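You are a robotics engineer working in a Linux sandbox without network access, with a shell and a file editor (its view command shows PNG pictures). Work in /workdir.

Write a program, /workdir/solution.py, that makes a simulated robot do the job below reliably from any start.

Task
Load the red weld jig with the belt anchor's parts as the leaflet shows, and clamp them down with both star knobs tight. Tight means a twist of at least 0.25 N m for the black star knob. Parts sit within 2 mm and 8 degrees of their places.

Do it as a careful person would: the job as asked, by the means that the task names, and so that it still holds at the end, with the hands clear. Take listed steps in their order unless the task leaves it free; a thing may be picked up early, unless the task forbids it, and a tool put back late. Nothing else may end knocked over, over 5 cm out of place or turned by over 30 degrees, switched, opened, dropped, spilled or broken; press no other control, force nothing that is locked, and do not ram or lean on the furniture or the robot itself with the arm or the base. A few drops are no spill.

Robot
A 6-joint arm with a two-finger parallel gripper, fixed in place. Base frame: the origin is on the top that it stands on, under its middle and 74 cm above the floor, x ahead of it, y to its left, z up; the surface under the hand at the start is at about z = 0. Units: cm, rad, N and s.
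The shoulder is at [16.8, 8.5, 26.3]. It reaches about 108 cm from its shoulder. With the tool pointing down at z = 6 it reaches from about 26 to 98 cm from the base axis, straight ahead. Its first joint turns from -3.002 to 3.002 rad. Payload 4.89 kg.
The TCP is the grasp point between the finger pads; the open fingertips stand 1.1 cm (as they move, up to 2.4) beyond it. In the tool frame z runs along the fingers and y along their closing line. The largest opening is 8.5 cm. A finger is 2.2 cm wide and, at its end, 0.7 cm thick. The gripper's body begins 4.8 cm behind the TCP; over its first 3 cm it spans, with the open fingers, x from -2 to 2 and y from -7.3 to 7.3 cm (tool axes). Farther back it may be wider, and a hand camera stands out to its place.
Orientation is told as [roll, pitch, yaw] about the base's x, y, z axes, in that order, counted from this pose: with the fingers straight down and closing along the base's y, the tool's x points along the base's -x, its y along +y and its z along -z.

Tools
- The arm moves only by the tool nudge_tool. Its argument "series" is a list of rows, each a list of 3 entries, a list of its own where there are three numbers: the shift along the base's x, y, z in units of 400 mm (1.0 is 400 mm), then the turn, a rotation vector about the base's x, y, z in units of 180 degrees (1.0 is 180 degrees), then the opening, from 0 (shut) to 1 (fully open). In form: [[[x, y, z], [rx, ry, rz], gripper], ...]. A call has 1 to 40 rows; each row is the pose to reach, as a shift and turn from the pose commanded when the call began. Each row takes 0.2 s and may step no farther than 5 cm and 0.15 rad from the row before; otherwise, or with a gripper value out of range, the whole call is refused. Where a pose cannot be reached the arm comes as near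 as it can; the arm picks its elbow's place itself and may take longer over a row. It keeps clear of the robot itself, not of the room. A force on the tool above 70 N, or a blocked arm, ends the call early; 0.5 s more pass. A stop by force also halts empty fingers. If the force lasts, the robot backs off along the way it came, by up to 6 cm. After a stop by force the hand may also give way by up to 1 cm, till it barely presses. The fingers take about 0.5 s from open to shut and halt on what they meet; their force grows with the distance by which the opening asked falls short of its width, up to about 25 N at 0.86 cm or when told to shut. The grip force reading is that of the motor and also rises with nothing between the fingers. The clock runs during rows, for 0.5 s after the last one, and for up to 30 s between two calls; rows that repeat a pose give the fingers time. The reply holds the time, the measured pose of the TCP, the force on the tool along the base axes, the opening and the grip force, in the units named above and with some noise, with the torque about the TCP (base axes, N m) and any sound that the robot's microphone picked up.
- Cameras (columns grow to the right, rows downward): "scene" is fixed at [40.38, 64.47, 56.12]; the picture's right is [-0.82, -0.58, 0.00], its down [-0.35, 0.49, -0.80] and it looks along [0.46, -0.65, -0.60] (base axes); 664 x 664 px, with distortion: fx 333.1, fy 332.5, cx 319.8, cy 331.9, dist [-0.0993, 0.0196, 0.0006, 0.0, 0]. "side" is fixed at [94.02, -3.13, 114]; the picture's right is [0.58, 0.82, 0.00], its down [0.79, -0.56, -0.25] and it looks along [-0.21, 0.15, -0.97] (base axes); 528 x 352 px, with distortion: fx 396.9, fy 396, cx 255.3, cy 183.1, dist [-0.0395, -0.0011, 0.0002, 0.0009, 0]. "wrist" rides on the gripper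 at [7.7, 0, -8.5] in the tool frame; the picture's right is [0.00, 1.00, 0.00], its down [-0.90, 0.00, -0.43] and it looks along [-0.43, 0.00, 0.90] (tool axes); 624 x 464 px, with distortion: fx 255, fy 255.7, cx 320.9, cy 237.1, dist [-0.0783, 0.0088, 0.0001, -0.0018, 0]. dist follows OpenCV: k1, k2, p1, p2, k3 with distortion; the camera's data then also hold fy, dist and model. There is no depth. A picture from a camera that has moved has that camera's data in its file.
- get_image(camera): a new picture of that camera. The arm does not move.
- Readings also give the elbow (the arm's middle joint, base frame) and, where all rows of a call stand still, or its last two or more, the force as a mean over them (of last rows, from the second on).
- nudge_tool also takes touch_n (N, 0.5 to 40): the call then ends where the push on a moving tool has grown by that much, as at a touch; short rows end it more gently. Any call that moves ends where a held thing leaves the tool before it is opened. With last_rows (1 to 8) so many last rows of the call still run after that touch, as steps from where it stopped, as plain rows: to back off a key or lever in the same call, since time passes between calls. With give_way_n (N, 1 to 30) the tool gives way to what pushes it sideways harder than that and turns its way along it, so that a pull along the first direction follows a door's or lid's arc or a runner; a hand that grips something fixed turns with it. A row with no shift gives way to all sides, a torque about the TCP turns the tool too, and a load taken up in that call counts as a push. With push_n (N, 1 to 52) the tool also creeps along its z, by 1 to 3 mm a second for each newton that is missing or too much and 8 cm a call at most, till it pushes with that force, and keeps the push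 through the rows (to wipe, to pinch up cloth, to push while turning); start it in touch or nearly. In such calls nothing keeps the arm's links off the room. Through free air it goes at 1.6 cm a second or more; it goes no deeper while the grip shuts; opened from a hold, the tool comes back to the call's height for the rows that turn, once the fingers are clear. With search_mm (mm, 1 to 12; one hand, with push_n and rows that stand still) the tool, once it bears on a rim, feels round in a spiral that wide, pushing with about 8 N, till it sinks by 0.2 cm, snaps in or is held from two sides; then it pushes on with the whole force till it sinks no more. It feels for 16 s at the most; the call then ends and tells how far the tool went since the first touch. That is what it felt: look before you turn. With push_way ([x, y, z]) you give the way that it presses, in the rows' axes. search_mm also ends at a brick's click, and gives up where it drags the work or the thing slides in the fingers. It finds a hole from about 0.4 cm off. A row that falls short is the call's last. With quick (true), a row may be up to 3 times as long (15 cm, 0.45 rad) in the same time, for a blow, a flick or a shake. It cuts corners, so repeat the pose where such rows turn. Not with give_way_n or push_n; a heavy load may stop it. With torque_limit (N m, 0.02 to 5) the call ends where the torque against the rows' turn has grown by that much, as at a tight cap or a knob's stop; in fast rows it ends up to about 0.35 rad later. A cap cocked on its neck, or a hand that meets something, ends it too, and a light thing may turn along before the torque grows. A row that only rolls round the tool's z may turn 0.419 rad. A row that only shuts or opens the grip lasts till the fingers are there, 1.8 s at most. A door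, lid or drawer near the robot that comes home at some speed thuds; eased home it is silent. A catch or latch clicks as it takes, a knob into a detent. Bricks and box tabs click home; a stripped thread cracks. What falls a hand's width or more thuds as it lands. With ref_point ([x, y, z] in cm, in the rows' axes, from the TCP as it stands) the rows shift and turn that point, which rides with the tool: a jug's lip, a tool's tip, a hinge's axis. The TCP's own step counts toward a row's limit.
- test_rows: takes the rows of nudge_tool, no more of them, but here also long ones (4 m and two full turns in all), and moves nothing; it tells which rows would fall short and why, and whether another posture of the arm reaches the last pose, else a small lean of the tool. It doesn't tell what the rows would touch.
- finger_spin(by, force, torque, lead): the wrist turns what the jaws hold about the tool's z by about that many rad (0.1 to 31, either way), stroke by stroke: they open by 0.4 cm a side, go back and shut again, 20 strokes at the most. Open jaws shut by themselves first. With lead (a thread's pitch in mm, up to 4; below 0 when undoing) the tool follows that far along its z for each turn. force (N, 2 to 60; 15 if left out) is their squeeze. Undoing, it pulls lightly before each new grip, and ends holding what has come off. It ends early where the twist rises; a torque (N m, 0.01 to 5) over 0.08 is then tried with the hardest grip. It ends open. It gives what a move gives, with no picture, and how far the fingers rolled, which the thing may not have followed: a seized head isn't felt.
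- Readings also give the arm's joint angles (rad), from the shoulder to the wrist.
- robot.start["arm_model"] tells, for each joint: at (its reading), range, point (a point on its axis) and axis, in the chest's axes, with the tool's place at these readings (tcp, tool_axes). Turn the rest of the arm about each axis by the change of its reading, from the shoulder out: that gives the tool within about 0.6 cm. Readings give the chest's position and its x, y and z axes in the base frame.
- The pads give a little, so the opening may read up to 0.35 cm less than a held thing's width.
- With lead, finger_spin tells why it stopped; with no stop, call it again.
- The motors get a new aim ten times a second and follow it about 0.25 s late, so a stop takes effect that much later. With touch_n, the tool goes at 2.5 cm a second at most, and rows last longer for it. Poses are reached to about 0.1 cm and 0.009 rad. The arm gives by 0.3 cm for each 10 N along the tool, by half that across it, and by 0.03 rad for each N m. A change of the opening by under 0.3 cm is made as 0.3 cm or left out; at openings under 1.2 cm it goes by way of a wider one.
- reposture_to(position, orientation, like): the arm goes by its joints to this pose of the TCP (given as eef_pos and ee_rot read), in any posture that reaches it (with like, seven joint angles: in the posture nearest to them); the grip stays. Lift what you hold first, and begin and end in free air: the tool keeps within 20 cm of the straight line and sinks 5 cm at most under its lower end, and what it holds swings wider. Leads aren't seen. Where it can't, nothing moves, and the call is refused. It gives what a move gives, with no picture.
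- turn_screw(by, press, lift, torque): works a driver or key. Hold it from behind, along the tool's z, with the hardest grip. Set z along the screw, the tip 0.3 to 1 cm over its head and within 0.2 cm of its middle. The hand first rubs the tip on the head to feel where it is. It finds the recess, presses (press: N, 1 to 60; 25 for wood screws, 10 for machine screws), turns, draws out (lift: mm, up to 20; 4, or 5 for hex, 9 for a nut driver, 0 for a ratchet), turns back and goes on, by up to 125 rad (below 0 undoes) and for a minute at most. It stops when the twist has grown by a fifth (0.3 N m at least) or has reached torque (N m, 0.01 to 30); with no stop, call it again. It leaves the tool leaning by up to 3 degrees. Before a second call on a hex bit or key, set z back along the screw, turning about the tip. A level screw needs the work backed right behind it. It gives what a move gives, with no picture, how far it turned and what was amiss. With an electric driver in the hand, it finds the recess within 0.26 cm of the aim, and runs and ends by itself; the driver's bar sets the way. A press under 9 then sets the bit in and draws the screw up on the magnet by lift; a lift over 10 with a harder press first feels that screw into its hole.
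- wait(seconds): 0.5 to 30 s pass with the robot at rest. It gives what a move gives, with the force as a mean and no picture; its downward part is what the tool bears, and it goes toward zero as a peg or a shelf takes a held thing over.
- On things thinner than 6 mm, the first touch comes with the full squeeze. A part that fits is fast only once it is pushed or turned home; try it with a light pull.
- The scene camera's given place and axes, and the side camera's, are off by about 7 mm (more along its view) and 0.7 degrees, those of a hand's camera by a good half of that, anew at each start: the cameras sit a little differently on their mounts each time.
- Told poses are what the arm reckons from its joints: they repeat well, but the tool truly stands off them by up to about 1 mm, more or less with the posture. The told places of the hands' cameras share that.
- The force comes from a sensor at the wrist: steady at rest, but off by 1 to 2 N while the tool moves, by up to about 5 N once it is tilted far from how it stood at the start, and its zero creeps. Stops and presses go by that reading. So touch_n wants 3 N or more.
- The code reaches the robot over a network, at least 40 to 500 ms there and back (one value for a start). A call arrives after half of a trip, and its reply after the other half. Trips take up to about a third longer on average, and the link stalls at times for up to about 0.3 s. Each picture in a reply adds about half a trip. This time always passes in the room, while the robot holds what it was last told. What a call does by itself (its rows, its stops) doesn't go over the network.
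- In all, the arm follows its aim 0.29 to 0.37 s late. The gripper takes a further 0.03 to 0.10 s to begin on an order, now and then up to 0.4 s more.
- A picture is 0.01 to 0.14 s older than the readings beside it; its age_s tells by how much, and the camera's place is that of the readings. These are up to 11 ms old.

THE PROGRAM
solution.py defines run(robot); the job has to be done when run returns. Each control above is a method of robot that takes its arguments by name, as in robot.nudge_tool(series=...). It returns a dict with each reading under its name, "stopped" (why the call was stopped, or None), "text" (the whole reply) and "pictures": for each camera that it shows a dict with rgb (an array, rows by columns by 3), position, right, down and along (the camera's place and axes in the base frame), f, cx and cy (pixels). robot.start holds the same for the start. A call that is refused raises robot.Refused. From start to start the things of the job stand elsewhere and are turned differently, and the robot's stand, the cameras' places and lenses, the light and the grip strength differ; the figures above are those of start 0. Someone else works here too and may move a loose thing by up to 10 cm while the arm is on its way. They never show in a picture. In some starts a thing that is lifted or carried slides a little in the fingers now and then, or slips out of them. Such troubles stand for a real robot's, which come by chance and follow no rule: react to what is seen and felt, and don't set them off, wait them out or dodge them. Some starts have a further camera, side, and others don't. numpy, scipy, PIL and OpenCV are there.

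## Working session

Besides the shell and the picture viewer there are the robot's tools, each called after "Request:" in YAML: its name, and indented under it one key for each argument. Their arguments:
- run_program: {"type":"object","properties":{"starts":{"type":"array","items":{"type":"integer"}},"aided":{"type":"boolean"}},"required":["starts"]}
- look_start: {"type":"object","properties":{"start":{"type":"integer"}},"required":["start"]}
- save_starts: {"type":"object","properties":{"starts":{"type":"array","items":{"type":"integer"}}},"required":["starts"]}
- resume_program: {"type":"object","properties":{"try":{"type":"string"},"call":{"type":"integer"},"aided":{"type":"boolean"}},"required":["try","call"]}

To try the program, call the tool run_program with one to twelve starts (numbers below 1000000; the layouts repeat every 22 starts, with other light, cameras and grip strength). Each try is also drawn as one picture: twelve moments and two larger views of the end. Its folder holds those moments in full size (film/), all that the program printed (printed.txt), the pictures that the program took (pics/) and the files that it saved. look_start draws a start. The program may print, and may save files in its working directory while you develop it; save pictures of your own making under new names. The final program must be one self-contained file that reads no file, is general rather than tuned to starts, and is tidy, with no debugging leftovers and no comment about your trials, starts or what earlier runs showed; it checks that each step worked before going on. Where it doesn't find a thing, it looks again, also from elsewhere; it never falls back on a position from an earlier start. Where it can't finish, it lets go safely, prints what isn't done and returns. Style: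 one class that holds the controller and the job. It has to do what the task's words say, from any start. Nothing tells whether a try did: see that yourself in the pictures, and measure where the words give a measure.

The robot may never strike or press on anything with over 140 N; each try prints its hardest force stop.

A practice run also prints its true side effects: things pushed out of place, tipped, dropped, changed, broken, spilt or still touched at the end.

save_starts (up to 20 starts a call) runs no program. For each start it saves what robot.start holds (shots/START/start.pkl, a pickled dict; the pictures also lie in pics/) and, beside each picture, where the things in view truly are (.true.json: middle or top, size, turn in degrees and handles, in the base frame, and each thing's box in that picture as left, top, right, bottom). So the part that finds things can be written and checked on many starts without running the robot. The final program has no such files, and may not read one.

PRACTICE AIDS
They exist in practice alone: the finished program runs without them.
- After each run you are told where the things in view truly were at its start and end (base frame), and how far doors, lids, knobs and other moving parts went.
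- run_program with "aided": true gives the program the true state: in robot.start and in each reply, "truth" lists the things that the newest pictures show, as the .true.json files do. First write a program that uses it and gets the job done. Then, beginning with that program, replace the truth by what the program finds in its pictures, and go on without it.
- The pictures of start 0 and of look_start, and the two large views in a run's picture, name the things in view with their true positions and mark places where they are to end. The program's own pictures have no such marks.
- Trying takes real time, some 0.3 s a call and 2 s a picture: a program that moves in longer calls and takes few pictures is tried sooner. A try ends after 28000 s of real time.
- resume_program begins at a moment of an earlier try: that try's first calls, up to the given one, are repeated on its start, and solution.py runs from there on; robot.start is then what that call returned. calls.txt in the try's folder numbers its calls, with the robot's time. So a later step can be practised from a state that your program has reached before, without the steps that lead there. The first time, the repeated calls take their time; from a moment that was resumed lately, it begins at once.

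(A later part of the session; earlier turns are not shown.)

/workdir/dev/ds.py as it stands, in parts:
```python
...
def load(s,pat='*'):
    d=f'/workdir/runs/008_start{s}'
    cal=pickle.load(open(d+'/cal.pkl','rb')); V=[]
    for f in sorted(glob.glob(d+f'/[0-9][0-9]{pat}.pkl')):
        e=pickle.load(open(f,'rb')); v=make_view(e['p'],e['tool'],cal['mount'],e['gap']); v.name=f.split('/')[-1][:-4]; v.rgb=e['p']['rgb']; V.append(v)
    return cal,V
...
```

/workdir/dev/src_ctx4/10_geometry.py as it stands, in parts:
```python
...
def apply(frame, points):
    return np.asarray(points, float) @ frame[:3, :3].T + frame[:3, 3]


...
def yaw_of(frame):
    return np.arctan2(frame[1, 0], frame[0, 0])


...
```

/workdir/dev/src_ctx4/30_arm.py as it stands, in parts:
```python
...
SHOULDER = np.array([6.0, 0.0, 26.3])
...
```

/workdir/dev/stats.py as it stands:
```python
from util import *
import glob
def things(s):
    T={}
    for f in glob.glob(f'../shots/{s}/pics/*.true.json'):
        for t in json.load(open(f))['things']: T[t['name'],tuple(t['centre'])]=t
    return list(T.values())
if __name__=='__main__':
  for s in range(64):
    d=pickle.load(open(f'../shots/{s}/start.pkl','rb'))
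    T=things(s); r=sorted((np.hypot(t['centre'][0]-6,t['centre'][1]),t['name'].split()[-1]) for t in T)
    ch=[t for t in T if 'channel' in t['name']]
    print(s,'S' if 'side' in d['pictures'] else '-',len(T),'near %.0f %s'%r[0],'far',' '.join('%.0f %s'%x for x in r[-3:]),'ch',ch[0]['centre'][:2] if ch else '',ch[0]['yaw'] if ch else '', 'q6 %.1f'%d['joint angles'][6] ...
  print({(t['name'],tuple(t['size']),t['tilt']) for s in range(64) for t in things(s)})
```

```bash
cd /workdir/dev; cat src/60_job.py
```

```text
# ----------------------------------------------------------------------------------------------
# The controller and the job
# ----------------------------------------------------------------------------------------------

SURVEY = ((-36, 8), (-30, -10), (0, -10), (30, -10), (36, 8), (0, 8))
OUTSKIRTS = ((-48, -12), (-45, 22), (-25, 12), (0, -20), (25, 12), (45, 22), (48, -12), (-32, 36), (32, 36))
ALL_ROUND = np.arange(12) * np.pi / 6
STEEP = (0.1, -0.1, 0.3, -0.3, 0.5, -0.5, 0.7, -0.7)
OBLIQUE = (-0.35, -0.2, -0.5, 0, 0.7, -0.7, 0.5, 0.2)
TOUCH = 8.0
TRIES = 14
PITCH, TIGHT = 0.125, 0.5
# Sideways offsets in the jig's axes with which a part feels for its way in: across the channel first, then all round.
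WIGGLES = [radius * heading(np.radians(angle))[:2] for radius, angles in (
    (0, [0]), (0.14, [270, 90]), (0.27, [270, 90]), (0.14, [150, 330, 210, 30]),
    (0.25, [180, 0, 120, 300, 240, 60, 150, 330, 210, 30])) for angle in angles]


class Trouble(Exception):
    """The job cannot go on."""


class Setback(Trouble):
    """A step did not work, but may be begun anew."""


class JigLoader:
    """Finds the parts with the hand's camera and loads them into the jig one by one."""

    def __init__(self, robot):
        self.robot = robot
        self.reading = robot.start
        self.told_mount = inv(self.tool) @ camera_pose(robot.start["pictures"]["wrist"])
        self.mount = self.told_mount
        self.gap = FULL_GAP
        self.jig = self.leaflet = self.leaflet_home = self.tint = self.held = None
        self.room = make_room()
        self.loose, self.loaded, self.lost = [], [], []

    # Moving

    @property
    def tool(self):
        frame = pose(*self.reading["eef_pos"])
        frame[:3, :3] = Rotation.from_euler("xyz", self.reading["ee_rot"]).as_matrix()
        return frame @ POINT_DOWN

    def things(self, but=None):
        return [obstacle(SHAPES[part.kind], part.place) for part in self.loose + self.loaded if part is not but]

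    def follow(self, path, aim=None, **guard):
        """Runs the tool through the poses; tells whether it came to the last one.

        aim is the pose that was last commanded, needed where a contact holds the tool off it.
        """
        opening = 0.0 if self.held else self.gap / FULL_GAP
        for first in range(0, len(path), 40):
            stretch = path[first:first + 40]
            start = self.tool if aim is None else [aim, *path][first]
            rows = [[((step - start)[:3, 3] / 40).tolist(), (rotation_vector(step @ inv(start)) / np.pi).tolist(),
                     opening] for step in stretch]
            self.reading = self.robot.nudge_tool(series=rows, **guard)
            if self.held and (self.reading["finger_gap"] < 0.1 or "left the tool" in str(self.reading["stopped"])):
                self.lose()
            if self.reading["stopped"] or norm((self.tool - stretch[-1])[:3, 3]) > 0.5:
                return False
        return True

    def move(self, path):
        """Follows a path that should be free; if the arm is stopped, it backs off and shuns that pose."""
        start = self.tool
        if not self.follow([*path, path[-1]]):
            reached = np.argmin([separation(step, self.tool) for step in path])
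            self.room.shunned.append(path[min(reached + 1, len(path) - 1)])
            back = [start, *path[:reached]][:-4:-1]
            self.follow([*straight(self.tool, back[0]), *back[1:]])
            raise Setback("the arm stopped on its way")

    def set_gap(self, gap):
        self.gap = gap
        self.follow([self.tool])

    def travel(self, goal, gap=None):
        """Goes to a pose by a free way."""
        widest = self.held.width if self.held else max(self.gap, gap or 0)
        path = route(self.tool, goal, widest, self.room, self.things(), self.held)
        if path is None:
            self.room.shunned.append(goal)
            raise Setback("there is no free way")
        self.gap = gap or self.gap
        self.move(path)

    # Looking

    def fixtures(self):
        return [(JIG, self.jig), (EASEL, self.leaflet), (STAND, np.eye(4))]

    def look(self):
        picture = self.robot.get_image(camera="wrist")["pictures"]["wrist"]
        tool = camera_pose(picture) @ inv(self.told_mount)
        view = make_view(picture, tool, self.mount, self.reading["finger_gap"])
        if self.leaflet is not None:
            read_bench(view, self.tint, self.jig, self.fixtures())
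        return view

    def look_at(self, point, span, yaws=ALL_ROUND, leans=STEEP):
        """A view of the point from this far, or None if the arm can't get one."""
        now, options = joints_for(self.tool, False), []
        blockers = [thing.planes for thing in (self.room.stand, *self.room.furniture)]
        for yaw, (rank, lean) in product(yaws, enumerate(leans)):
            tool = pose(yaw=yaw) @ tilt(0, lean) @ POINT_DOWN
            tool = shifted(tool, point - apply(tool @ self.mount, span * unit(np.array([0, -0.2, 1]))))
            options.append((0.15 * abs(joints_for(tool, False) - now).sum() + 0.25 * rank, tool))
        things = self.things()
        free = (tool for _, tool in sorted(options, key=lambda option: option[0])
                if is_free(tool, FULL_GAP, self.room, things, margin=2.0)
                and not any(hidden(planes, point[None] + UP, (tool @ self.mount)[:3, 3])[0] for planes in blockers))
        for tool in islice(free, 3):
            with suppress(Setback):
                self.travel(tool, FULL_GAP)
                return self.look()
        return None

    def find_bench(self):
        """Finds the jig and the leaflet from high up."""
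        self.room.shunned.clear()
        self.travel(raised(self.tool, 45, 6), FULL_GAP)
        for turn in (0, -0.3, 0.3, -0.7, 0.6, -1.1):
            self.travel(pose(*SHOULDER[:2], 0, turn) @ pose(54, -8, 56) @ tilt(0, 0.3) @ POINT_DOWN)
            overview = self.look()
            self.tint = wood_tint(overview)
            self.jig = find_jig(overview, self.tint)
            self.leaflet = None if self.jig is None else find_leaflet(overview, self.jig @ pose(0, 19), self.tint)
            if self.leaflet is not None:
                self.room = make_room(self.jig, self.leaflet)
                return overview
        raise Setback("the jig and its leaflet are not in sight")

    def survey(self):
        """Fits the camera's mount to views of the jig from all sides, and finds the parts."""
        views = [self.find_bench()]
        yaws = sorted(yaw_of(self.jig) + np.arange(4) * np.pi / 2,
                      key=lambda yaw: joints_for(pose(*self.jig[:2, 3], 18, yaw) @ POINT_DOWN, False)[5])
        middle = apply(self.jig, [0, -1, 2])
        views += filter(None, (self.look_at(middle, 27, (yaw, yaw - 0.3, yaw + 0.3), (0, 0.2, -0.2)) for yaw in yaws))
        self.fit_mount(views)
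        bench = list(filter(None, (self.look_at(apply(self.jig, [*spot, 0]), 38) for spot in SURVEY)))
        self.fit_mount(views + bench)
        for view in bench:
            read_bench(view, self.tint, self.jig, self.fixtures())
        self.loose = find_parts(bench, self.missing(), [], toppled=False)

    def fit_mount(self, views):
        mount, jig, support = calibrate(views, self.mount, self.jig)
        if support < 0.4:
            raise Setback("the views of the jig do not agree")
        self.mount, self.jig = mount, jig
        for view in views:
            view.camera = view.tool @ self.mount
        self.leaflet = fit_resting(views, LEAFLET, self.leaflet, (10, 7, 5, 4, 3, 2, 2), spread=(2, 2, 0.1))[0]
        self.room = make_room(self.jig, self.leaflet)

    def missing(self):
        """The kinds of the parts whose places are not known."""
        kinds = [kind for kind, _ in PLAN]
        for part in self.loose + self.loaded + [self.held] * bool(self.held):
            kinds.remove(part.kind)
        return kinds

    def forget(self, parts):
        """Notes that these parts have to be sought anew, first round the places where they were."""
        self.loose = [other for other in self.loose if not any(other is part for part in parts)]
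        self.lost += [(part.kind, part.place[:3, 3]) for part in parts]

    def forget_gone(self, view, but=None):
        """Forgets the parts that the view no longer shows in their places; tells whether there were any."""
        gone = [part for part in self.loose
                if part is not but and is_gone(view, part, [other for other in self.loose if other is not part])]
        self.forget(gone)
        return bool(gone)

    def search(self, kind, around=None):
        """Looks over the bench, first round a point, till a missing part of this kind shows."""
        spots = [apply(self.jig, [*spot, 0]) for spot in SURVEY + OUTSKIRTS]
        if around is not None:
            spots = [around * [1, 1, 0], *sorted(spots, key=lambda spot: norm(spot - around))]
        for spot in spots:
            first = kind in self.missing() and self.look_at(spot, 29, leans=OBLIQUE)
            if first:
                across = yaw_of(self.tool @ POINT_DOWN) + np.linspace(1.3, 2 * np.pi - 1.3, 9)
                views = [first, *filter(None, [self.look_at(spot, 29, across, OBLIQUE)])]
                for view in views:
                    self.forget_gone(view)
                found = find_parts(views, self.missing(), self.loose, toppled=True)
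                self.loose += found
                if any(part.kind == kind for part in found):
                    return

    def find_lost(self):
        while self.lost:
            self.search(*self.lost[0])
            del self.lost[0]

    # The leaflet, where it stands in the arm's way

    def sight_leaflet(self):
        """Finds the leaflet anew, near the place where it should be."""
        for yaws in (ALL_ROUND, *np.split(ALL_ROUND, 4)):
            view = self.look_at(apply(self.leaflet, [0, 0, 6]), 44, yaws)
            place = view and find_leaflet(view, self.leaflet, self.tint)
            if place is not None:
                self.leaflet, self.room = place, make_room(self.jig, place)
                return
        raise Setback("the leaflet is not in sight")

    def carry_leaflet(self, goals):
        """Pinches the leaflet's top edge and carries it, just off the bench, to the first goal that it can go to."""
        path = next(filter(None, (plan_carry(self.leaflet, goal, self.jig, self.things()) for goal in goals)), None)
        if path is None:
            raise Trouble("the leaflet cannot be moved")
        self.travel(path[0] @ pose(0, 0, -STAND_OFF), EDGE_GAP)
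        if self.follow([*straight(self.tool, path[0], 0.5), path[0]], touch_n=TOUCH):
            self.set_gap(0.0)
            self.follow([self.tool] * 2)
            self.follow([*(shifted(tool, UP * 0.6) for tool in path), *[path[-1]] * 2], touch_n=2 * TOUCH)
            place = self.tool @ inv(path[0]) @ self.leaflet
            self.leaflet = pose(*place[:2, 3], 0, yaw_of(place))
            self.room = make_room(self.jig, self.leaflet)
            self.set_gap(EDGE_GAP)
        self.follow(straight(self.tool, self.tool @ pose(0, 0, -STAND_OFF), 1.5))
        self.sight_leaflet()

    def clear_leaflet(self, tool):
        """Moves the leaflet out of the way of a tool pose, and if it can be, of the other parts too."""
        self.sight_leaflet()
        if self.leaflet_home is None:
            self.leaflet_home = self.leaflet
        bare = make_room(self.jig)
        grips = [(part, choose_grip(part, None, bare, [])) for part in self.loose]
        tools = [tool, *(part.place @ inv(grip.hold) for part, grip in grips if grip)]
        self.carry_leaflet(leaflet_places(self.leaflet, self.jig, tools, self.things()))

    def return_leaflet(self):
        """Puts the leaflet back if it has been moved."""
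        if self.leaflet_home is not None:
            self.sight_leaflet()
            if separation(self.leaflet, self.leaflet_home) > 2:
                self.carry_leaflet([self.leaflet_home])
            if separation(self.leaflet, self.leaflet_home) > 3:
                raise Setback("the leaflet is not back in its place")

    # Taking and setting down

    def plan_pick(self, kind, target):
        """The part of this kind that is best to take, else a neighbour that is in the way, with its grip."""
        if not any(part.kind == kind for part in self.loose):
            self.search(kind)
        parts = [part for part in self.loose if part.kind == kind]
        if not parts:
            raise Trouble(f"no {kind} is in sight")
        plans = [(part, choose_grip(part, target, self.room, self.things(but=part))) for part in parts]
        if any(grip for _, grip in plans):
            return min((plan for plan in plans if plan[1]), key=lambda plan: plan[1].cost)
        hemmed = [obstacle(SHAPES[part.kind], part.place) for part in parts if choose_grip(part, None, self.room, [])]
        gaps = [(clearance(obstacle(SHAPES[other.kind], other.place), hemmed, 7), other)
                for other in self.loose if other.kind != kind]
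        for gap, other in sorted(gaps, key=lambda each: each[0]):
            grip = gap < 7 and choose_grip(other, None, self.room, self.things(but=other))
            if grip:
                return other, grip
        if self.room.shunned:
            self.room.shunned.clear()
            raise Setback(f"no grip on the {kind} has worked")
        for part in parts:
            grip = choose_grip(part, None, make_room(self.jig), [])
            if grip:
                self.clear_leaflet(part.place @ inv(grip.hold))
                raise Setback("the leaflet stood in the way")
        raise Trouble(f"the {kind} cannot be gripped")

    def pick(self, part, grip):
        """Takes a part up from the bench, after a close look at it and its neighbours."""
        self.travel(shifted(part.place @ inv(grip.hold), grip.lift.way * STAND_OFF), max(grip.lift.gap, 3.0))
        view = self.look()
        others = [other for other in self.loose if other is not part]
        seen = examine([view], [covered_by(view, others)], part.kind, part.place)
        if seen is None or seen.merit < SURE_MERIT:
            self.forget([part])
            raise Setback(f"the {part.kind} is not where it was")
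        part.place = seen.place
        grip.lift = way_out(grip, part, self.room, self.things(but=part))
        if self.forget_gone(view, but=part) or grip.lift is None:
            raise Setback(f"things round the {part.kind} have moved")
        tool, way, self.gap = part.place @ inv(grip.hold), grip.lift.way, grip.lift.gap
        above = shifted(tool, way * STAND_OFF)
        self.move([*straight(self.tool, above), *straight(above, shifted(tool, way * 5))])
        if self.follow([*straight(self.tool, tool, 0.4), tool], touch_n=TOUCH):
            self.set_gap(0.0)
            self.follow([self.tool] * 2)
            widest = grip.lift.gap - 0.6 if grip.skew else grip.width + 0.3
            if max(grip.width - 0.45, 0.1) < self.reading["finger_gap"] < widest:
                self.held, self.loose, grip.hold, grip.skew = grip, others, grip.squared, 0.0
                return self.move([*straight(self.tool, shifted(tool, way), 0.4), *straight(shifted(tool, way), above, 2)])
            self.set_gap(grip.lift.gap)
        self.room.shunned.append(tool)
        self.forget([part] + [other for other in others if norm((other.place - tool)[:2, 3]) < 14])
        self.follow(straight(self.tool, above, 1.5))
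        raise Setback(f"the fingers did not close on the {part.kind}")

    def let_go(self, gap):
        """Opens the fingers a little and draws the hand back."""
        self.held = None
        self.set_gap(gap)
        start = self.tool
        clear = shifted(start, UP * 2)
        self.follow([*straight(start, clear, 0.7), *straight(clear, shifted(start, UP * STAND_OFF), 2.5),
                     shifted(start, UP * STAND_OFF)])

    def park(self, target=None):
        """Sets the held part down on a free spot in easy reach, to take it anew."""
        grip = self.held
        tool = choose_parking(grip, self.tool[:3, 3], target, self.jig, self.room, self.things())
        if tool is None:
            raise Trouble("there is no free spot on the bench")
        self.travel(shifted(tool, UP * STAND_OFF))
        self.move(straight(self.tool, shifted(tool, UP * 4)))
        self.follow([*straight(self.tool, shifted(tool, UP * 0.8), 0.4),
                     *straight(shifted(tool, UP * 0.8), shifted(tool, -UP * 0.05), 0.15)], touch_n=5)
        self.let_go(min(grip.lift.gap + 1, FULL_GAP))
        self.lost.append((grip.kind, (tool @ grip.hold)[:3, 3]))

    def lose(self):
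        """Clears the hand after a slip and notes where to seek the part."""
        kind, gap = self.held.kind, self.reading["finger_gap"]
        self.lost.append((kind, self.tool[:3, 3]))
        self.let_go(min(gap + 0.8, FULL_GAP) * (gap > 0.1))
        raise Setback(f"the {kind} slipped from the fingers")

    # Loading

    def sight_jig(self, view):
        """The jig's place as this view shows it, so that the arm's own errors cancel."""
        covers = [(SHAPES[part.kind], part.place) for part in self.loaded]
        if self.held:
            covers.append((SHAPES[self.held.kind], view.tool @ self.held.hold))
        relative = inv(view.camera) @ self.jig
        x, support = fit_edges([view], JIG, lambda x: [relative @ pose(*x)], (0.1, 0.1, 0.05, 0.003),
                               (3, 2, 2, 1.5), covers)
        return self.jig @ pose(*x) if support > 0.4 and norm(x[:3]) < 0.4 else self.jig

    def lower(self, path, wiggles):
        """Follows a path down to its end; where the part catches, yields to the pin or tries a little aside."""
        aside, level, touch = np.zeros(3), np.inf, TOUCH if self.held.width > 1 else 0.75 * TOUCH
        self.follow(path, touch_n=touch)
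        while self.tool[2, 3] > path[-1][2, 3] + 0.67:
            rest = [step for step in path if step[2, 3] < self.tool[2, 3]]
            here = shifted(rest[0], UP * (self.tool - rest[0])[2, 3])
            if here[2, 3] < level - 0.7:
                level, yielded, untried = here[2, 3], (self.tool - here)[:3, 3], list(wiggles)
            if not untried:
                return False
            aim, aside = shifted(here, aside), yielded + self.jig[:3, :2] @ untried.pop(0)
            steps = [shifted(step, aside) for step in [*(shifted(here, UP * rise) for rise in (0.3, 0.3, 0.15, 0)), *rest]]
            self.follow([shifted(aim, UP * 0.2), *steps], aim, touch_n=touch)
        return True

    def catch_thread(self, path, wiggles):
        """Sets the held knob on its stud and turns it in a little; tells whether it then holds against a light pull."""
        last_steps = [step for step in path if step[2, 3] < path[-1][2, 3] + 1.9]
        for wiggle in wiggles:
            steps = [shifted(step, self.jig[:3, :2] @ wiggle) for step in last_steps]
            self.move(straight(self.tool, steps[0], 1.0))
            if self.follow(steps, touch_n=5):
                return False
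            knob = self.tool @ self.held.hold
            self.follow([knob @ pose(0, 0, -0.05 - PITCH * turn / (2 * np.pi), -turn) @ inv(self.held.hold)
                         for turn in np.arange(1, 12) * 0.14])
            if not self.follow(straight(self.tool, shifted(self.tool, UP * 0.6), 0.1), touch_n=5):
                return True
        return False

    def tighten(self, gap):
        """Centres the fingers on the knob that has caught its thread, and spins it tight."""
        knob, self.held = self.tool @ self.held.hold, None
        self.set_gap(gap)
        self.follow(straight(self.tool, pose(*knob[:2, 3], self.tool[2, 3], yaw_of(self.tool @ POINT_DOWN)) @ POINT_DOWN))
        for _ in range(5):
            self.reading = self.robot.finger_spin(by=25, lead=10 * PITCH, torque=TIGHT)
            if "rose to the torque" in self.reading["text"]:
                return
        self.let_go(gap)
        raise Trouble("the knob does not come tight")

    def insert(self, target):
        """Lowers the held part onto its pins; tells whether it came to its seat."""
        grip = self.held
        for wiggles in (WIGGLES[:9], WIGGLES, WIGGLES):
            entry = way_in(grip, self.jig @ target, self.room, self.things())
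            if entry is None:
                return False
            local = inv(self.jig) @ entry.place
            self.travel(shifted(entry.place, UP * (HOVER - local[2, 3])) @ inv(grip.hold))
            view = self.look()
            before = self.tool @ grip.hold
            grip.hold, support = fit_hold(view, self.mount, grip)
            if support < 0.3:
                return False
            if not same_place(grip.kind, before, self.tool @ grip.hold, 0.4):
                continue
            jig = self.sight_jig(view)
            path = [jig @ step @ inv(grip.hold) for step in descent(grip.kind, local)]
            self.move(straight(self.tool, path[0]))
            if (self.catch_thread if grip.kind == "knob" else self.lower)(path, wiggles):
                if grip.kind == "knob":
                    self.tighten(entry.gap)
                self.let_go(entry.gap)
                self.loaded.append(Record(kind=grip.kind, place=self.jig @ local))
                return True
            self.move(straight(self.tool, shifted(self.tool, UP * (path[0] - self.tool)[2, 3]), 1.0))
        return False

    def is_seated(self, part, view):
        """Whether the view shows the part in its place in the jig."""
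        jig = self.sight_jig(view)
        covers = [(JIG, jig), *((SHAPES[other.kind], other.place) for other in self.loaded if other is not part)]
        error, support = fit_seat(view, part.kind, jig @ inv(self.jig) @ part.place, covers)
        return support > 0.45 and norm(error[:3]) < 0.2 and (abs(error[3]) < 0.12 or part.kind in ("knob", "tube"))

    def check_seat(self, part):
        """Looks at a part that has just been loaded, from other sides too if it does not show at once."""
        if self.is_seated(part, self.look()):
            return
        for yaw in np.arange(4) * np.pi / 2:
            view = self.look_at(part.place[:3, 3], 22, yaw_of(self.jig) + yaw + np.array([0, 0.4, -0.4]))
            if view and self.is_seated(part, view):
                return
        raise Trouble(f"the {part.kind} is not in its seat")

    def load(self, kind, target):
        """Brings a part of this kind to its place, by way of the bench if it needs another grip."""
        if not self.held:
            self.find_lost()
            self.pick(*self.plan_pick(kind, self.jig @ target))
        wanted = self.held.kind == kind
        if not (wanted and self.held.direct and self.insert(target)):
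            self.park(self.jig @ target if wanted else None)
            raise Setback(f"the {kind} does not go in")

    # The job

    def persist(self, step, *arguments):
        """Runs a step, and begins it anew after each setback."""
        for tries_left in reversed(range(TRIES)):
            try:
                return step(*arguments)
            except Setback:
                if not tries_left:
                    raise

    def withdraw(self):
        """Sets down what is still held, puts the leaflet back and takes the hand clear."""
        self.room.shunned.clear()
        if self.held:
            self.park()
        self.return_leaflet()
        if self.jig is not None and not self.look_at(self.jig[:3, 3], 38):
            raise Setback("there is no free way up")

    def work(self):
        done = 0
        try:
            self.persist(self.survey)
            for kind, target in PLAN:
                self.room.shunned.clear()
                self.persist(self.load, kind, target)
                self.persist(self.check_seat, self.loaded[-1])
                done += 1
        except (Trouble, self.robot.Refused) as trouble:
            print(f"Stopped, as {trouble}. Not loaded:", ", ".join(kind for kind, _ in PLAN[done:]))
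        try:
            self.persist(self.withdraw)
        except (Trouble, self.robot.Refused) as trouble:
            print(f"Not cleared up, as {trouble}.")


def run(robot):
    JigLoader(robot).work()
```

```bash
cd /workdir/dev; cat src/90_debug.py build.sh plan1.py t13.py
```

```text
import sys, pickle, time, traceback, copy
np.set_printoptions(precision=2, suppress=True, linewidth=200)
LOG = open('log.txt', 'w'); T0 = time.time(); CALLS = [0]; NV = [0]; LEANT = []; ME = []
def log(*a):
    print('[%d t%.0f r%.0f]' % (CALLS[0], ME[0].reading.get('t', 0) if ME else 0, time.time() - T0), *a, file=LOG, flush=True)
def six(T): return '%s %s' % (T[:3, 3].round(2), (rotation_vector(T) * 57.3).round(1))
class Spy:
    def __init__(s, r): s.r = r; s.start = r.start; s.Refused = r.Refused
    def __getattr__(s, n):
        def f(**k):
            CALLS[0] += 1; o = getattr(s.r, n)(**k)
            if 'leant' in o['text'] and not LEANT: LEANT.append(1); log('  ! LEANT', o['text'].replace('\n', ' '))
            if n != 'get_image' and (o['stopped'] or n != 'nudge_tool' or 'reach' in o['text'] or 'sound' in o['text'].lower() or 'heard' in o['text']):
                log('  !', n, ' '.join(l for l in o['text'].split('\n') if not l.startswith(('joint', 'elbow', 'chest', 't:', 'ee_rot'))).replace('the force on the tool changed by as much as was asked; the commanded pose now lies on the row\'s line, as far along as the tool got', 'TOUCH').replace('; the commanded pose is now the measured one', '')[:600])
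            elif n == 'nudge_tool' and 'touch_n' in k: log('  guarded end F', o['ft_force'], 'gap', o['finger_gap'])
            return o
        return f
def wrapf(name, show):
    f = globals()[name]
    def g(*a, **k):
        o = f(*a, **k); show(o, *a, **k); return o
    globals()[name] = g
def overlay(view, items, name):
    im = np.clip(view.tones * 150, 0, 255).astype(np.uint8); im = cv2.resize(im, None, fx=2, fy=2, interpolation=cv2.INTER_CUBIC)
    for body, rel, col in items:
        for q in project(view, apply(rel, body.points[visible_edges(view, body, rel)[0]])): cv2.circle(im, tuple(np.rint(q * 2 + .5).astype(int)), 1, col, -1)
    cv2.imwrite('o%03d_%s.jpg' % (NV[0], name), im[..., ::-1])
def s_hold(o, view, mount, grip):
    log('  hold', grip.kind, 'sup %.2f' % o[1], 'd', (o[0] - grip.hold)[:3, 3], (rotation_vector(o[0] @ inv(grip.hold)) * 57.3).round(1), 'gap', view.gap)
    overlay(view, [(SHAPES[grip.kind], inv(mount) @ o[0], (255, 0, 0))], 'hold')
wrapf('fit_hold', s_hold)
def s_seat(o, view, kind, place, covers):
    x, sup = o; log('  seat', kind, x[:3], 'yaw %.1f sup %.2f' % (57.3 * x[3], sup))
    overlay(view, [(SHAPES[kind], inv(view.camera) @ pose(*x[:3]) @ place @ pose(yaw=x[3]), (255, 0, 0))], 'seat')
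wrapf('fit_seat', s_seat)
wrapf('find_parts', lambda o, views, wanted, known, toppled: log('  find', wanted if len(wanted) < 6 else len(wanted), '->', [(p.kind, p.place[:2, 3].round(1).tolist(), round(float(p.merit), 2), *([] if p.place[2, 2] > .9 else ['DOWN', (-p.place[2, :3]).round(1).tolist()])) for p in o]))
def s_ex(o, views, taken, kind, place):
    if traceback.extract_stack()[-3].name not in ('find_parts', '<listcomp>'):
        log('  seen', kind, o and ('%.2f' % o.merit, (o.place - place)[:2, 3], round(57.3 * yaw_of(o.place @ inv(place)), 1)))
        if o: overlay(views[0], [(SHAPES[kind], inv(views[0].camera) @ o.place, (255, 0, 0))], 'seen')
wrapf('examine', s_ex)
class Debug(JigLoader):
    def state(s): return {k: v for k, v in s.__dict__.items() if k not in ('robot', 'reading')}
    def look(s):
        v = JigLoader.look(s); NV[0] = CALLS[0]
        pickle.dump(dict(tool=v.tool, mount=s.mount, gap=v.gap, hold=s.held and s.held.hold, held=s.held and s.held.kind, loose=[(p.kind, p.place) for p in s.loose], loaded=[(p.kind, p.place) for p in s.loaded]), open('v%03d.pkl' % NV[0], 'wb')); return v
    def persist(s, step, *a):
        if step == s.load:
            n = len(s.loaded); pickle.dump(s.state(), open('st%02d_c%d.pkl' % (n, CALLS[0]), 'wb'))
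            if n == 0: pickle.dump(dict(jig=s.jig, leaflet=s.leaflet, parts=[(p.kind, p.place) for p in s.loose]), open('world.pkl', 'wb'))
            log('LOAD', n, a[0])
        def logged(*a):
            try: return step(*a)
            except Exception as e:
                log(' SETBACK' if isinstance(e, Setback) else ' TROUBLE', repr(e))
                if isinstance(e, Setback): pickle.dump(s.state(), open('st%02d_c%d.pkl' % (len(s.loaded), CALLS[0]), 'wb'))
                raise
        return JigLoader.persist(s, logged, *a)
    def survey(s):
        if not RESUME: JigLoader.survey(s)
    def pick(s, part, grip):
        T = part.place @ inv(grip.hold)
        log(' pick', part.kind, part.place[:2, 3], 'lean %.0f w %.1f skew %.1f gap %.1f cost %.1f lee %.1f' % (57.3 * np.arccos(min(1, -T[2, 2])), grip.width, grip.skew, grip.lift.gap, grip.cost, leeway(T, s.room)), 'direct' if grip.direct else 'park')
        o = JigLoader.pick(s, part, grip); log(' picked gap', s.reading['finger_gap'], 'F', s.reading['ft_force']); return o
    def sight_jig(s, view):
        j = JigLoader.sight_jig(s, view); log('  jig', six(inv(s.jig) @ j)); return j
    def lose(s):
        log(' SLIP', s.held.kind, 'in jig', (inv(s.jig) @ s.tool)[:3, 3]); return JigLoader.lose(s)
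    def catch_thread(s, path, w):
        c = CALLS[0]; o = JigLoader.catch_thread(s, path, w); log('  lower', o, 'calls', (CALLS[0] - c) // 4, 'left %.2f' % ((s.tool - path[-1])[2, 3] - .12), 'aside', inv(s.jig)[:2, :3] @ (s.tool - path[-1])[:3, 3]); return o
    def lower(s, path, w):
        c = CALLS[0]; o = JigLoader.lower(s, path, w); log('  lower', o, 'calls', CALLS[0] - c, 'left %.2f' % ((s.tool - path[-1])[2, 3] - .12), 'aside', inv(s.jig)[:2, :3] @ (s.tool - path[-1])[:3, 3]); return o
    def sight_leaflet(s):
        a = s.leaflet; JigLoader.sight_leaflet(s); log('  leaflet in jig', six(inv(s.jig) @ s.leaflet), 'vs expected', six(inv(a) @ s.leaflet))
    def park(s, target=None):
        log(' park'); return JigLoader.park(s, target)
    def let_go(s, gap):
        if s.held: log('  let go at', six(inv(s.jig) @ s.tool @ s.held.hold), 'F', s.reading['ft_force'], 'gap %.1f' % gap)
        return JigLoader.let_go(s, gap)
def run(robot):
    spy = Spy(robot)
    if RESUME and 'wrist' not in robot.start.get('pictures', {}): spy.start = dict(robot.start, pictures=robot.get_image(camera='wrist')['pictures'])
    j = Debug(spy); ME.append(j)
    try:
        if RESUME:
            j.__dict__.update(pickle.load(open(RESUME, 'rb'))); j.room = make_room(j.jig, j.leaflet); CALLS[0] = int(RESUME.split('_c')[-1][:-4])
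            full = list(PLAN); n = len(j.loaded)
            class Rest(list):
                def __iter__(s): return iter(full if sys._getframe(1).f_code.co_name != 'work' else full[n:])
            globals()['PLAN'] = Rest(full)
        j.work()
    except BaseException:
        log(traceback.format_exc()); print(traceback.format_exc().strip().split('\n')[-1])
    log('END')
#!/bin/bash
# build.sh [resume pickle]
cd /workdir/dev
(for f in src/[0-6]*.py; do cat $f; echo; echo; done; echo "RESUME = '$1'"; cat src/90_debug.py) > ../solution.py
python3 -m py_compile ../solution.py
from ds import *
import time
def simulate(w,verbose=True):
    jig,leaf=w['jig'],w['leaflet']; room=make_room(jig,leaf); loose=[Record(kind=k,place=p) for k,p in w['parts']]; loaded=[]; out=[]
    for k,t in PLAN:
      for attempt in (0,1):
        T=jig@t; best=None
        for p in [p for p in loose if p.kind==k]:
            things=[obstacle(SHAPES[o.kind],o.place) for o in loose+loaded if o is not p]
            g=choose_grip(p,T,room,things)
            if best is None or (g and (best[0] is None or g.cost<best[0].cost)): best=g,p
        if best is None or best[0] or attempt: break
        bare=make_room(jig); g=choose_grip(best[1],None,bare,[])
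        if not g or choose_grip(best[1],None,room,[]): break
        gs=[(p,choose_grip(p,None,bare,[])) for p in loose]; tools=[best[1].place@inv(g.hold)]+[p.place@inv(g.hold) for p,g in gs if g]
        things=[obstacle(SHAPES[o.kind],o.place) for o in loose+loaded]; P=leaflet_places(leaf,jig,tools,things)
        for i,goal in enumerate(P):
            path=plan_carry(leaf,goal,jig,things)
            if path: out.append('LEAFLET %d/%d by %s hold %s z %s'%(i,len(P),(inv(jig)[:2,:3]@(goal-leaf)[:3,3]).round(0),(inv(leaf)@path[0])[:3,3].round(1),(inv(leaf)@path[0])[:3,2].round(2))); leaf=goal; room=make_room(jig,leaf); break
        else: out.append('LEAFLET STUCK %d'%len(P))
      if best is None: out.append(k+' absent'); continue
      g,p=best; loose=[o for o in loose if o is not p]; loaded.append(Record(kind=k,place=T)); r=np.hypot(p.place[0,3]-6,p.place[1,3])
      if g is None: out.append('%s r%.0f NONE'%(k,r))
      elif g.cost>3.5: out.append('%s r%.0f c%.1f lean%.0f w%.1f%s'%(k,r,g.cost,np.degrees(np.arccos(min(1,-(p.place@inv(g.hold))[2,2]))),g.width,'' if g.direct else ' PARK%.1f'%g.skew))
    if leaf is not w['leaflet']: out.append('RETURN %s'%(plan_carry(leaf,w['leaflet'],jig,[obstacle(SHAPES[o.kind],o.place) for o in loaded]) is not None))
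    return out
if __name__=='__main__':
  for s in map(int,sys.argv[1:]):
    t=time.time(); o=simulate(pickle.load(open(f'worlds/{s}.pkl','rb'))); print(s,'%.0fs'%(time.time()-t),'; '.join(o),flush=True)
from ds import *
np.set_printoptions(precision=1,suppress=True,linewidth=200)
for s in (19,20,0,10):
    w=pickle.load(open(f'worlds/{s}.pkl','rb')); jig,leaf=w['jig'],w['leaflet']; bare=make_room(jig); print(s,'shoulder in jig',apply(inv(jig),SHOULDER),[(k,(inv(jig)@p)[:2,3]) for k,p in w['parts'] if (inv(jig)@p)[1,3]>9])
    for dx,dy in ((0,0),(20,0)):
      place=shifted(leaf,jig[:3,:2]@(dx,dy)); room=make_room(jig,place)
      for along in (0,):
        for lean in (-0.78,-0.54,-0.3,0,0.3,0.54,0.78):
          o=[]
          for flip in (0,np.pi):
            hold=TOP_EDGE@pose(along,0,-2,flip)@leaning_pad(0.3,2,lean*(1 if flip==0 else -1)); t=place@hold; so=t@pose(0,0,-9)
            o.append('lee %.1f/%.1f so %.1f free %d%d hand %.2f'%(leeway(t,bare),leeway(t,room),leeway(so,room),is_free(t,4.5,bare,[]),is_free(so,4.5,room,[]),clearance(hand_at(hold,0.3),[obstacle(LEAFLET,np.eye(4))],0.1)))
          print('  ',dx,lean,hold[:3,2],joints_for(t,False),*o,sep=' | ')
    if s==20: break
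```

```bash
cd /workdir/dev; cat ds.py | head -30; cat > t14.py <<'E'
from ds import *
np.set_printoptions(precision=1,suppress=True,linewidth=220)
for s in range(22):
    w=pickle.load(open(f'worlds/{s}.pkl','rb')); jig,leaf=w['jig'],w['leaflet']; L=inv(jig)@leaf
    print(s,'shoulder',apply(inv(jig),SHOULDER)[:2],'baseyaw %.0f'%(-57.3*yaw_of(jig)),'leaf',L[:2,3],'%.0f'%(57.3*yaw_of(L)),[(k,(inv(jig)@p)[:2,3].round(0).tolist()) for k,p in w['parts'] if (inv(jig)@p)[1,3]>11])
E
python3 t14.py
```

```text
import pickle,glob,sys,numpy as np
exec(''.join(open(f).read()+'\n\n' for f in sorted(glob.glob('/workdir/dev/src/[0-5]*.py'))))
def load(s,pat='*'):
    d=f'/workdir/runs/008_start{s}'
    cal=pickle.load(open(d+'/cal.pkl','rb')); V=[]
    for f in sorted(glob.glob(d+f'/[0-9][0-9]{pat}.pkl')):
        e=pickle.load(open(f,'rb')); v=make_view(e['p'],e['tool'],cal['mount'],e['gap']); v.name=f.split('/')[-1][:-4]; v.rgb=e['p']['rgb']; V.append(v)
    return cal,V
def pic(v): return np.clip(v.tones**2*130,0,255).astype(np.uint8)
from stats import things
KIND={'channel':'channel','doubler':'doubler','plate':'plate','block':'block','bulkhead':'bulkhead','bracket':'bracket','tube':'tube','nut':'nut','clamp':'strap'}
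def truth(s):
    out=[]
    for t in things(s):
        k=KIND.get(t['name'].split()[-1])
        if not k: continue
        y=np.radians(t['yaw'])+(np.pi if k in('bracket','bulkhead') else 0)
        c=SHAPES[k].corners; m=(c.max(0)+c.min(0))/2
        out.append((k,pose(*t['centre'][:2],0,y)@pose(-m[0],-m[1])))
    return out
0 shoulder [-55.9  26.2] baseyaw -45 leaf [-4.6 16.3] 0 [('plate', [33.0, 16.0]), ('nut', [-34.0, 21.0])]
1 shoulder [-40.8  21.2] baseyaw -45 leaf [ 3.2 19.1] 1 [('block', [-14.0, 12.0]), ('bulkhead', [3.0, 13.0]), ('nut', [15.0, 15.0]), ('plate', [31.0, 13.0]), ('doubler', [-25.0, 15.0])]
2 shoulder [55.6 21.2] baseyaw -135 leaf [-0.8 17.1] -0 [('nut', [-21.0, 11.0]), ('nut', [-4.0, 13.0]), ('plate', [32.0, 17.0]), ('bulkhead', [-42.0, 12.0]), ('tube', [-9.0, 13.0])]
3 shoulder [-55.8  26.5] baseyaw -45 leaf [ 7.3 21.5] 9 [('strap', [29.0, 12.0]), ('tube', [1.0, 14.0]), ('bracket', [-34.0, 16.0]), ('nut', [7.0, 13.0]), ('bulkhead', [-14.0, 12.0])]
4 shoulder [55.9 21.3] baseyaw -135 leaf [-7.5 13.3] -0 [('nut', [-34.0, 16.0]), ('plate', [28.0, 23.0])]
5 shoulder [55.7 21.4] baseyaw -135 leaf [-5.2 20.7] -5 [('knob', [-42.0, 14.0]), ('bracket', [10.0, 14.0]), ('bulkhead', [-33.0, 20.0])]
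6 shoulder [-55.8  26.2] baseyaw -45 leaf [-4.2 20.8] -4 [('knob', [-32.0, 14.0]), ('tube', [3.0, 13.0]), ('nut', [40.0, 17.0]), ('plate', [29.0, 16.0])]
7 shoulder [-55.7  16.2] baseyaw -45 leaf [-8.8 17.1] -8 [('tube', [24.0, 16.0]), ('knob', [-37.0, 19.0]), ('plate', [29.0, 24.0])]
8 shoulder [54.9 24.5] baseyaw -90 leaf [-1.6 20.4] -1 [('block', [-42.0, 12.0]), ('nut', [13.0, 11.0]), ('nut', [-9.0, 13.0]), ('tube', [19.0, 15.0]), ('doubler', [-22.0, 12.0])]
9 shoulder [-54.   25.6] baseyaw 0 leaf [-5.6 21.2] -7 [('strap', [17.0, 11.0]), ('block', [1.0, 13.0]), ('tube', [11.0, 14.0]), ('nut', [-12.0, 13.0])]
10 shoulder [-50.7  26.2] baseyaw -45 leaf [-0.9 20.5] 6 [('strap', [14.0, 12.0]), ('block', [46.0, 21.0]), ('nut', [29.0, 26.0]), ('tube', [1.0, 14.0])]
11 shoulder [-55.7  26.2] baseyaw -45 leaf [ 1.3 20.9] 4 [('tube', [11.0, 13.0]), ('tube', [3.0, 13.0]), ('nut', [33.0, 16.0]), ('nut', [-19.0, 13.0]), ('doubler', [-32.0, 16.0]), ('nut', [-46.0, 12.0])]
12 shoulder [-55.7  21.2] baseyaw -45 leaf [ 7.2 20.5] 8 [('block', [0.0, 12.0]), ('doubler', [-12.0, 12.0]), ('tube', [12.0, 13.0]), ('plate', [44.0, 22.0]), ('block', [-28.0, 19.0])]
13 shoulder [ 54.  -14.6] baseyaw 180 leaf [ 2.9 14.6] -0 [('bracket', [-33.0, 20.0]), ('bracket', [43.0, 16.0])]
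14 shoulder [ 53.9 -14.5] baseyaw 180 leaf [-4.6 19.4] -4 [('bracket', [23.0, 19.0]), ('nut', [-14.0, 13.0]), ('bracket', [-43.0, 19.0]), ('knob', [41.0, 17.0]), ('doubler', [-29.0, 11.0])]
15 shoulder [-54.1  25.6] baseyaw 0 leaf [ 5.4 18.4] 14 [('plate', [36.0, 14.0]), ('doubler', [-25.0, 26.0])]
16 shoulder [-50.7  26.1] baseyaw -45 leaf [-0.3 19.5] -1 [('tube', [-8.0, 14.0]), ('bracket', [31.0, 13.0]), ('plate', [21.0, 13.0]), ('bracket', [-32.0, 28.0])]
17 shoulder [55.6 21.3] baseyaw -135 leaf [ 1.6 21.6] -6 [('block', [31.0, 25.0])]
18 shoulder [-54.   15.5] baseyaw -0 leaf [-6.6 20.6] 3 [('nut', [7.0, 14.0]), ('nut', [-18.0, 16.0]), ('plate', [36.0, 16.0])]
19 shoulder [-50.6  26.3] baseyaw -45 leaf [-8.5 12.8] 10 [('knob', [-40.0, 12.0]), ('bulkhead', [37.0, 23.0])]
20 shoulder [-50.8  26.2] baseyaw -45 leaf [-8.2 18. ] 2 [('strap', [-8.0, 12.0]), ('plate', [28.0, 17.0]), ('bracket', [39.0, 16.0])]
21 shoulder [55.1 24.5] baseyaw -90 leaf [-1.3 21.8] 2 [('nut', [32.0, 20.0]), ('nut', [-33.0, 14.0]), ('tube', [32.0, 16.0])]
```

```bash
cd /workdir; ls runs | tail -20; ls runs/020_start19 | head -20; ls runs/020_start19/film | head -20
```

```text
014_start12
015_start12
016_start11
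017_start14
017_start15
017_start16
017_start17
018_start15
019_start15
020_start18
020_start19
020_start20
020_start21
021_start20
022_start12
022_start19
022_start20
023_start19
023_start20
024_start14
calls.txt
film
film.png
log.txt
o025_seen.jpg
o032_hold.jpg
o034_hold.jpg
o059_hold.jpg
o070_seen.jpg
o082_seen.jpg
o089_hold.jpg
o094_seat.jpg
o096_seen.jpg
pics
printed.txt
solution.py
st00_c23.pkl
st00_c64.pkl
st00_c76.pkl
st01_c106.pkl
00_0s.png
01_20s.png
02_32s.png
03_62s.png
04_81s.png
05_94s.png
06_113s.png
07_131s.png
08_159s.png
09_190s.png
10_215s.png
11_252s.png
```

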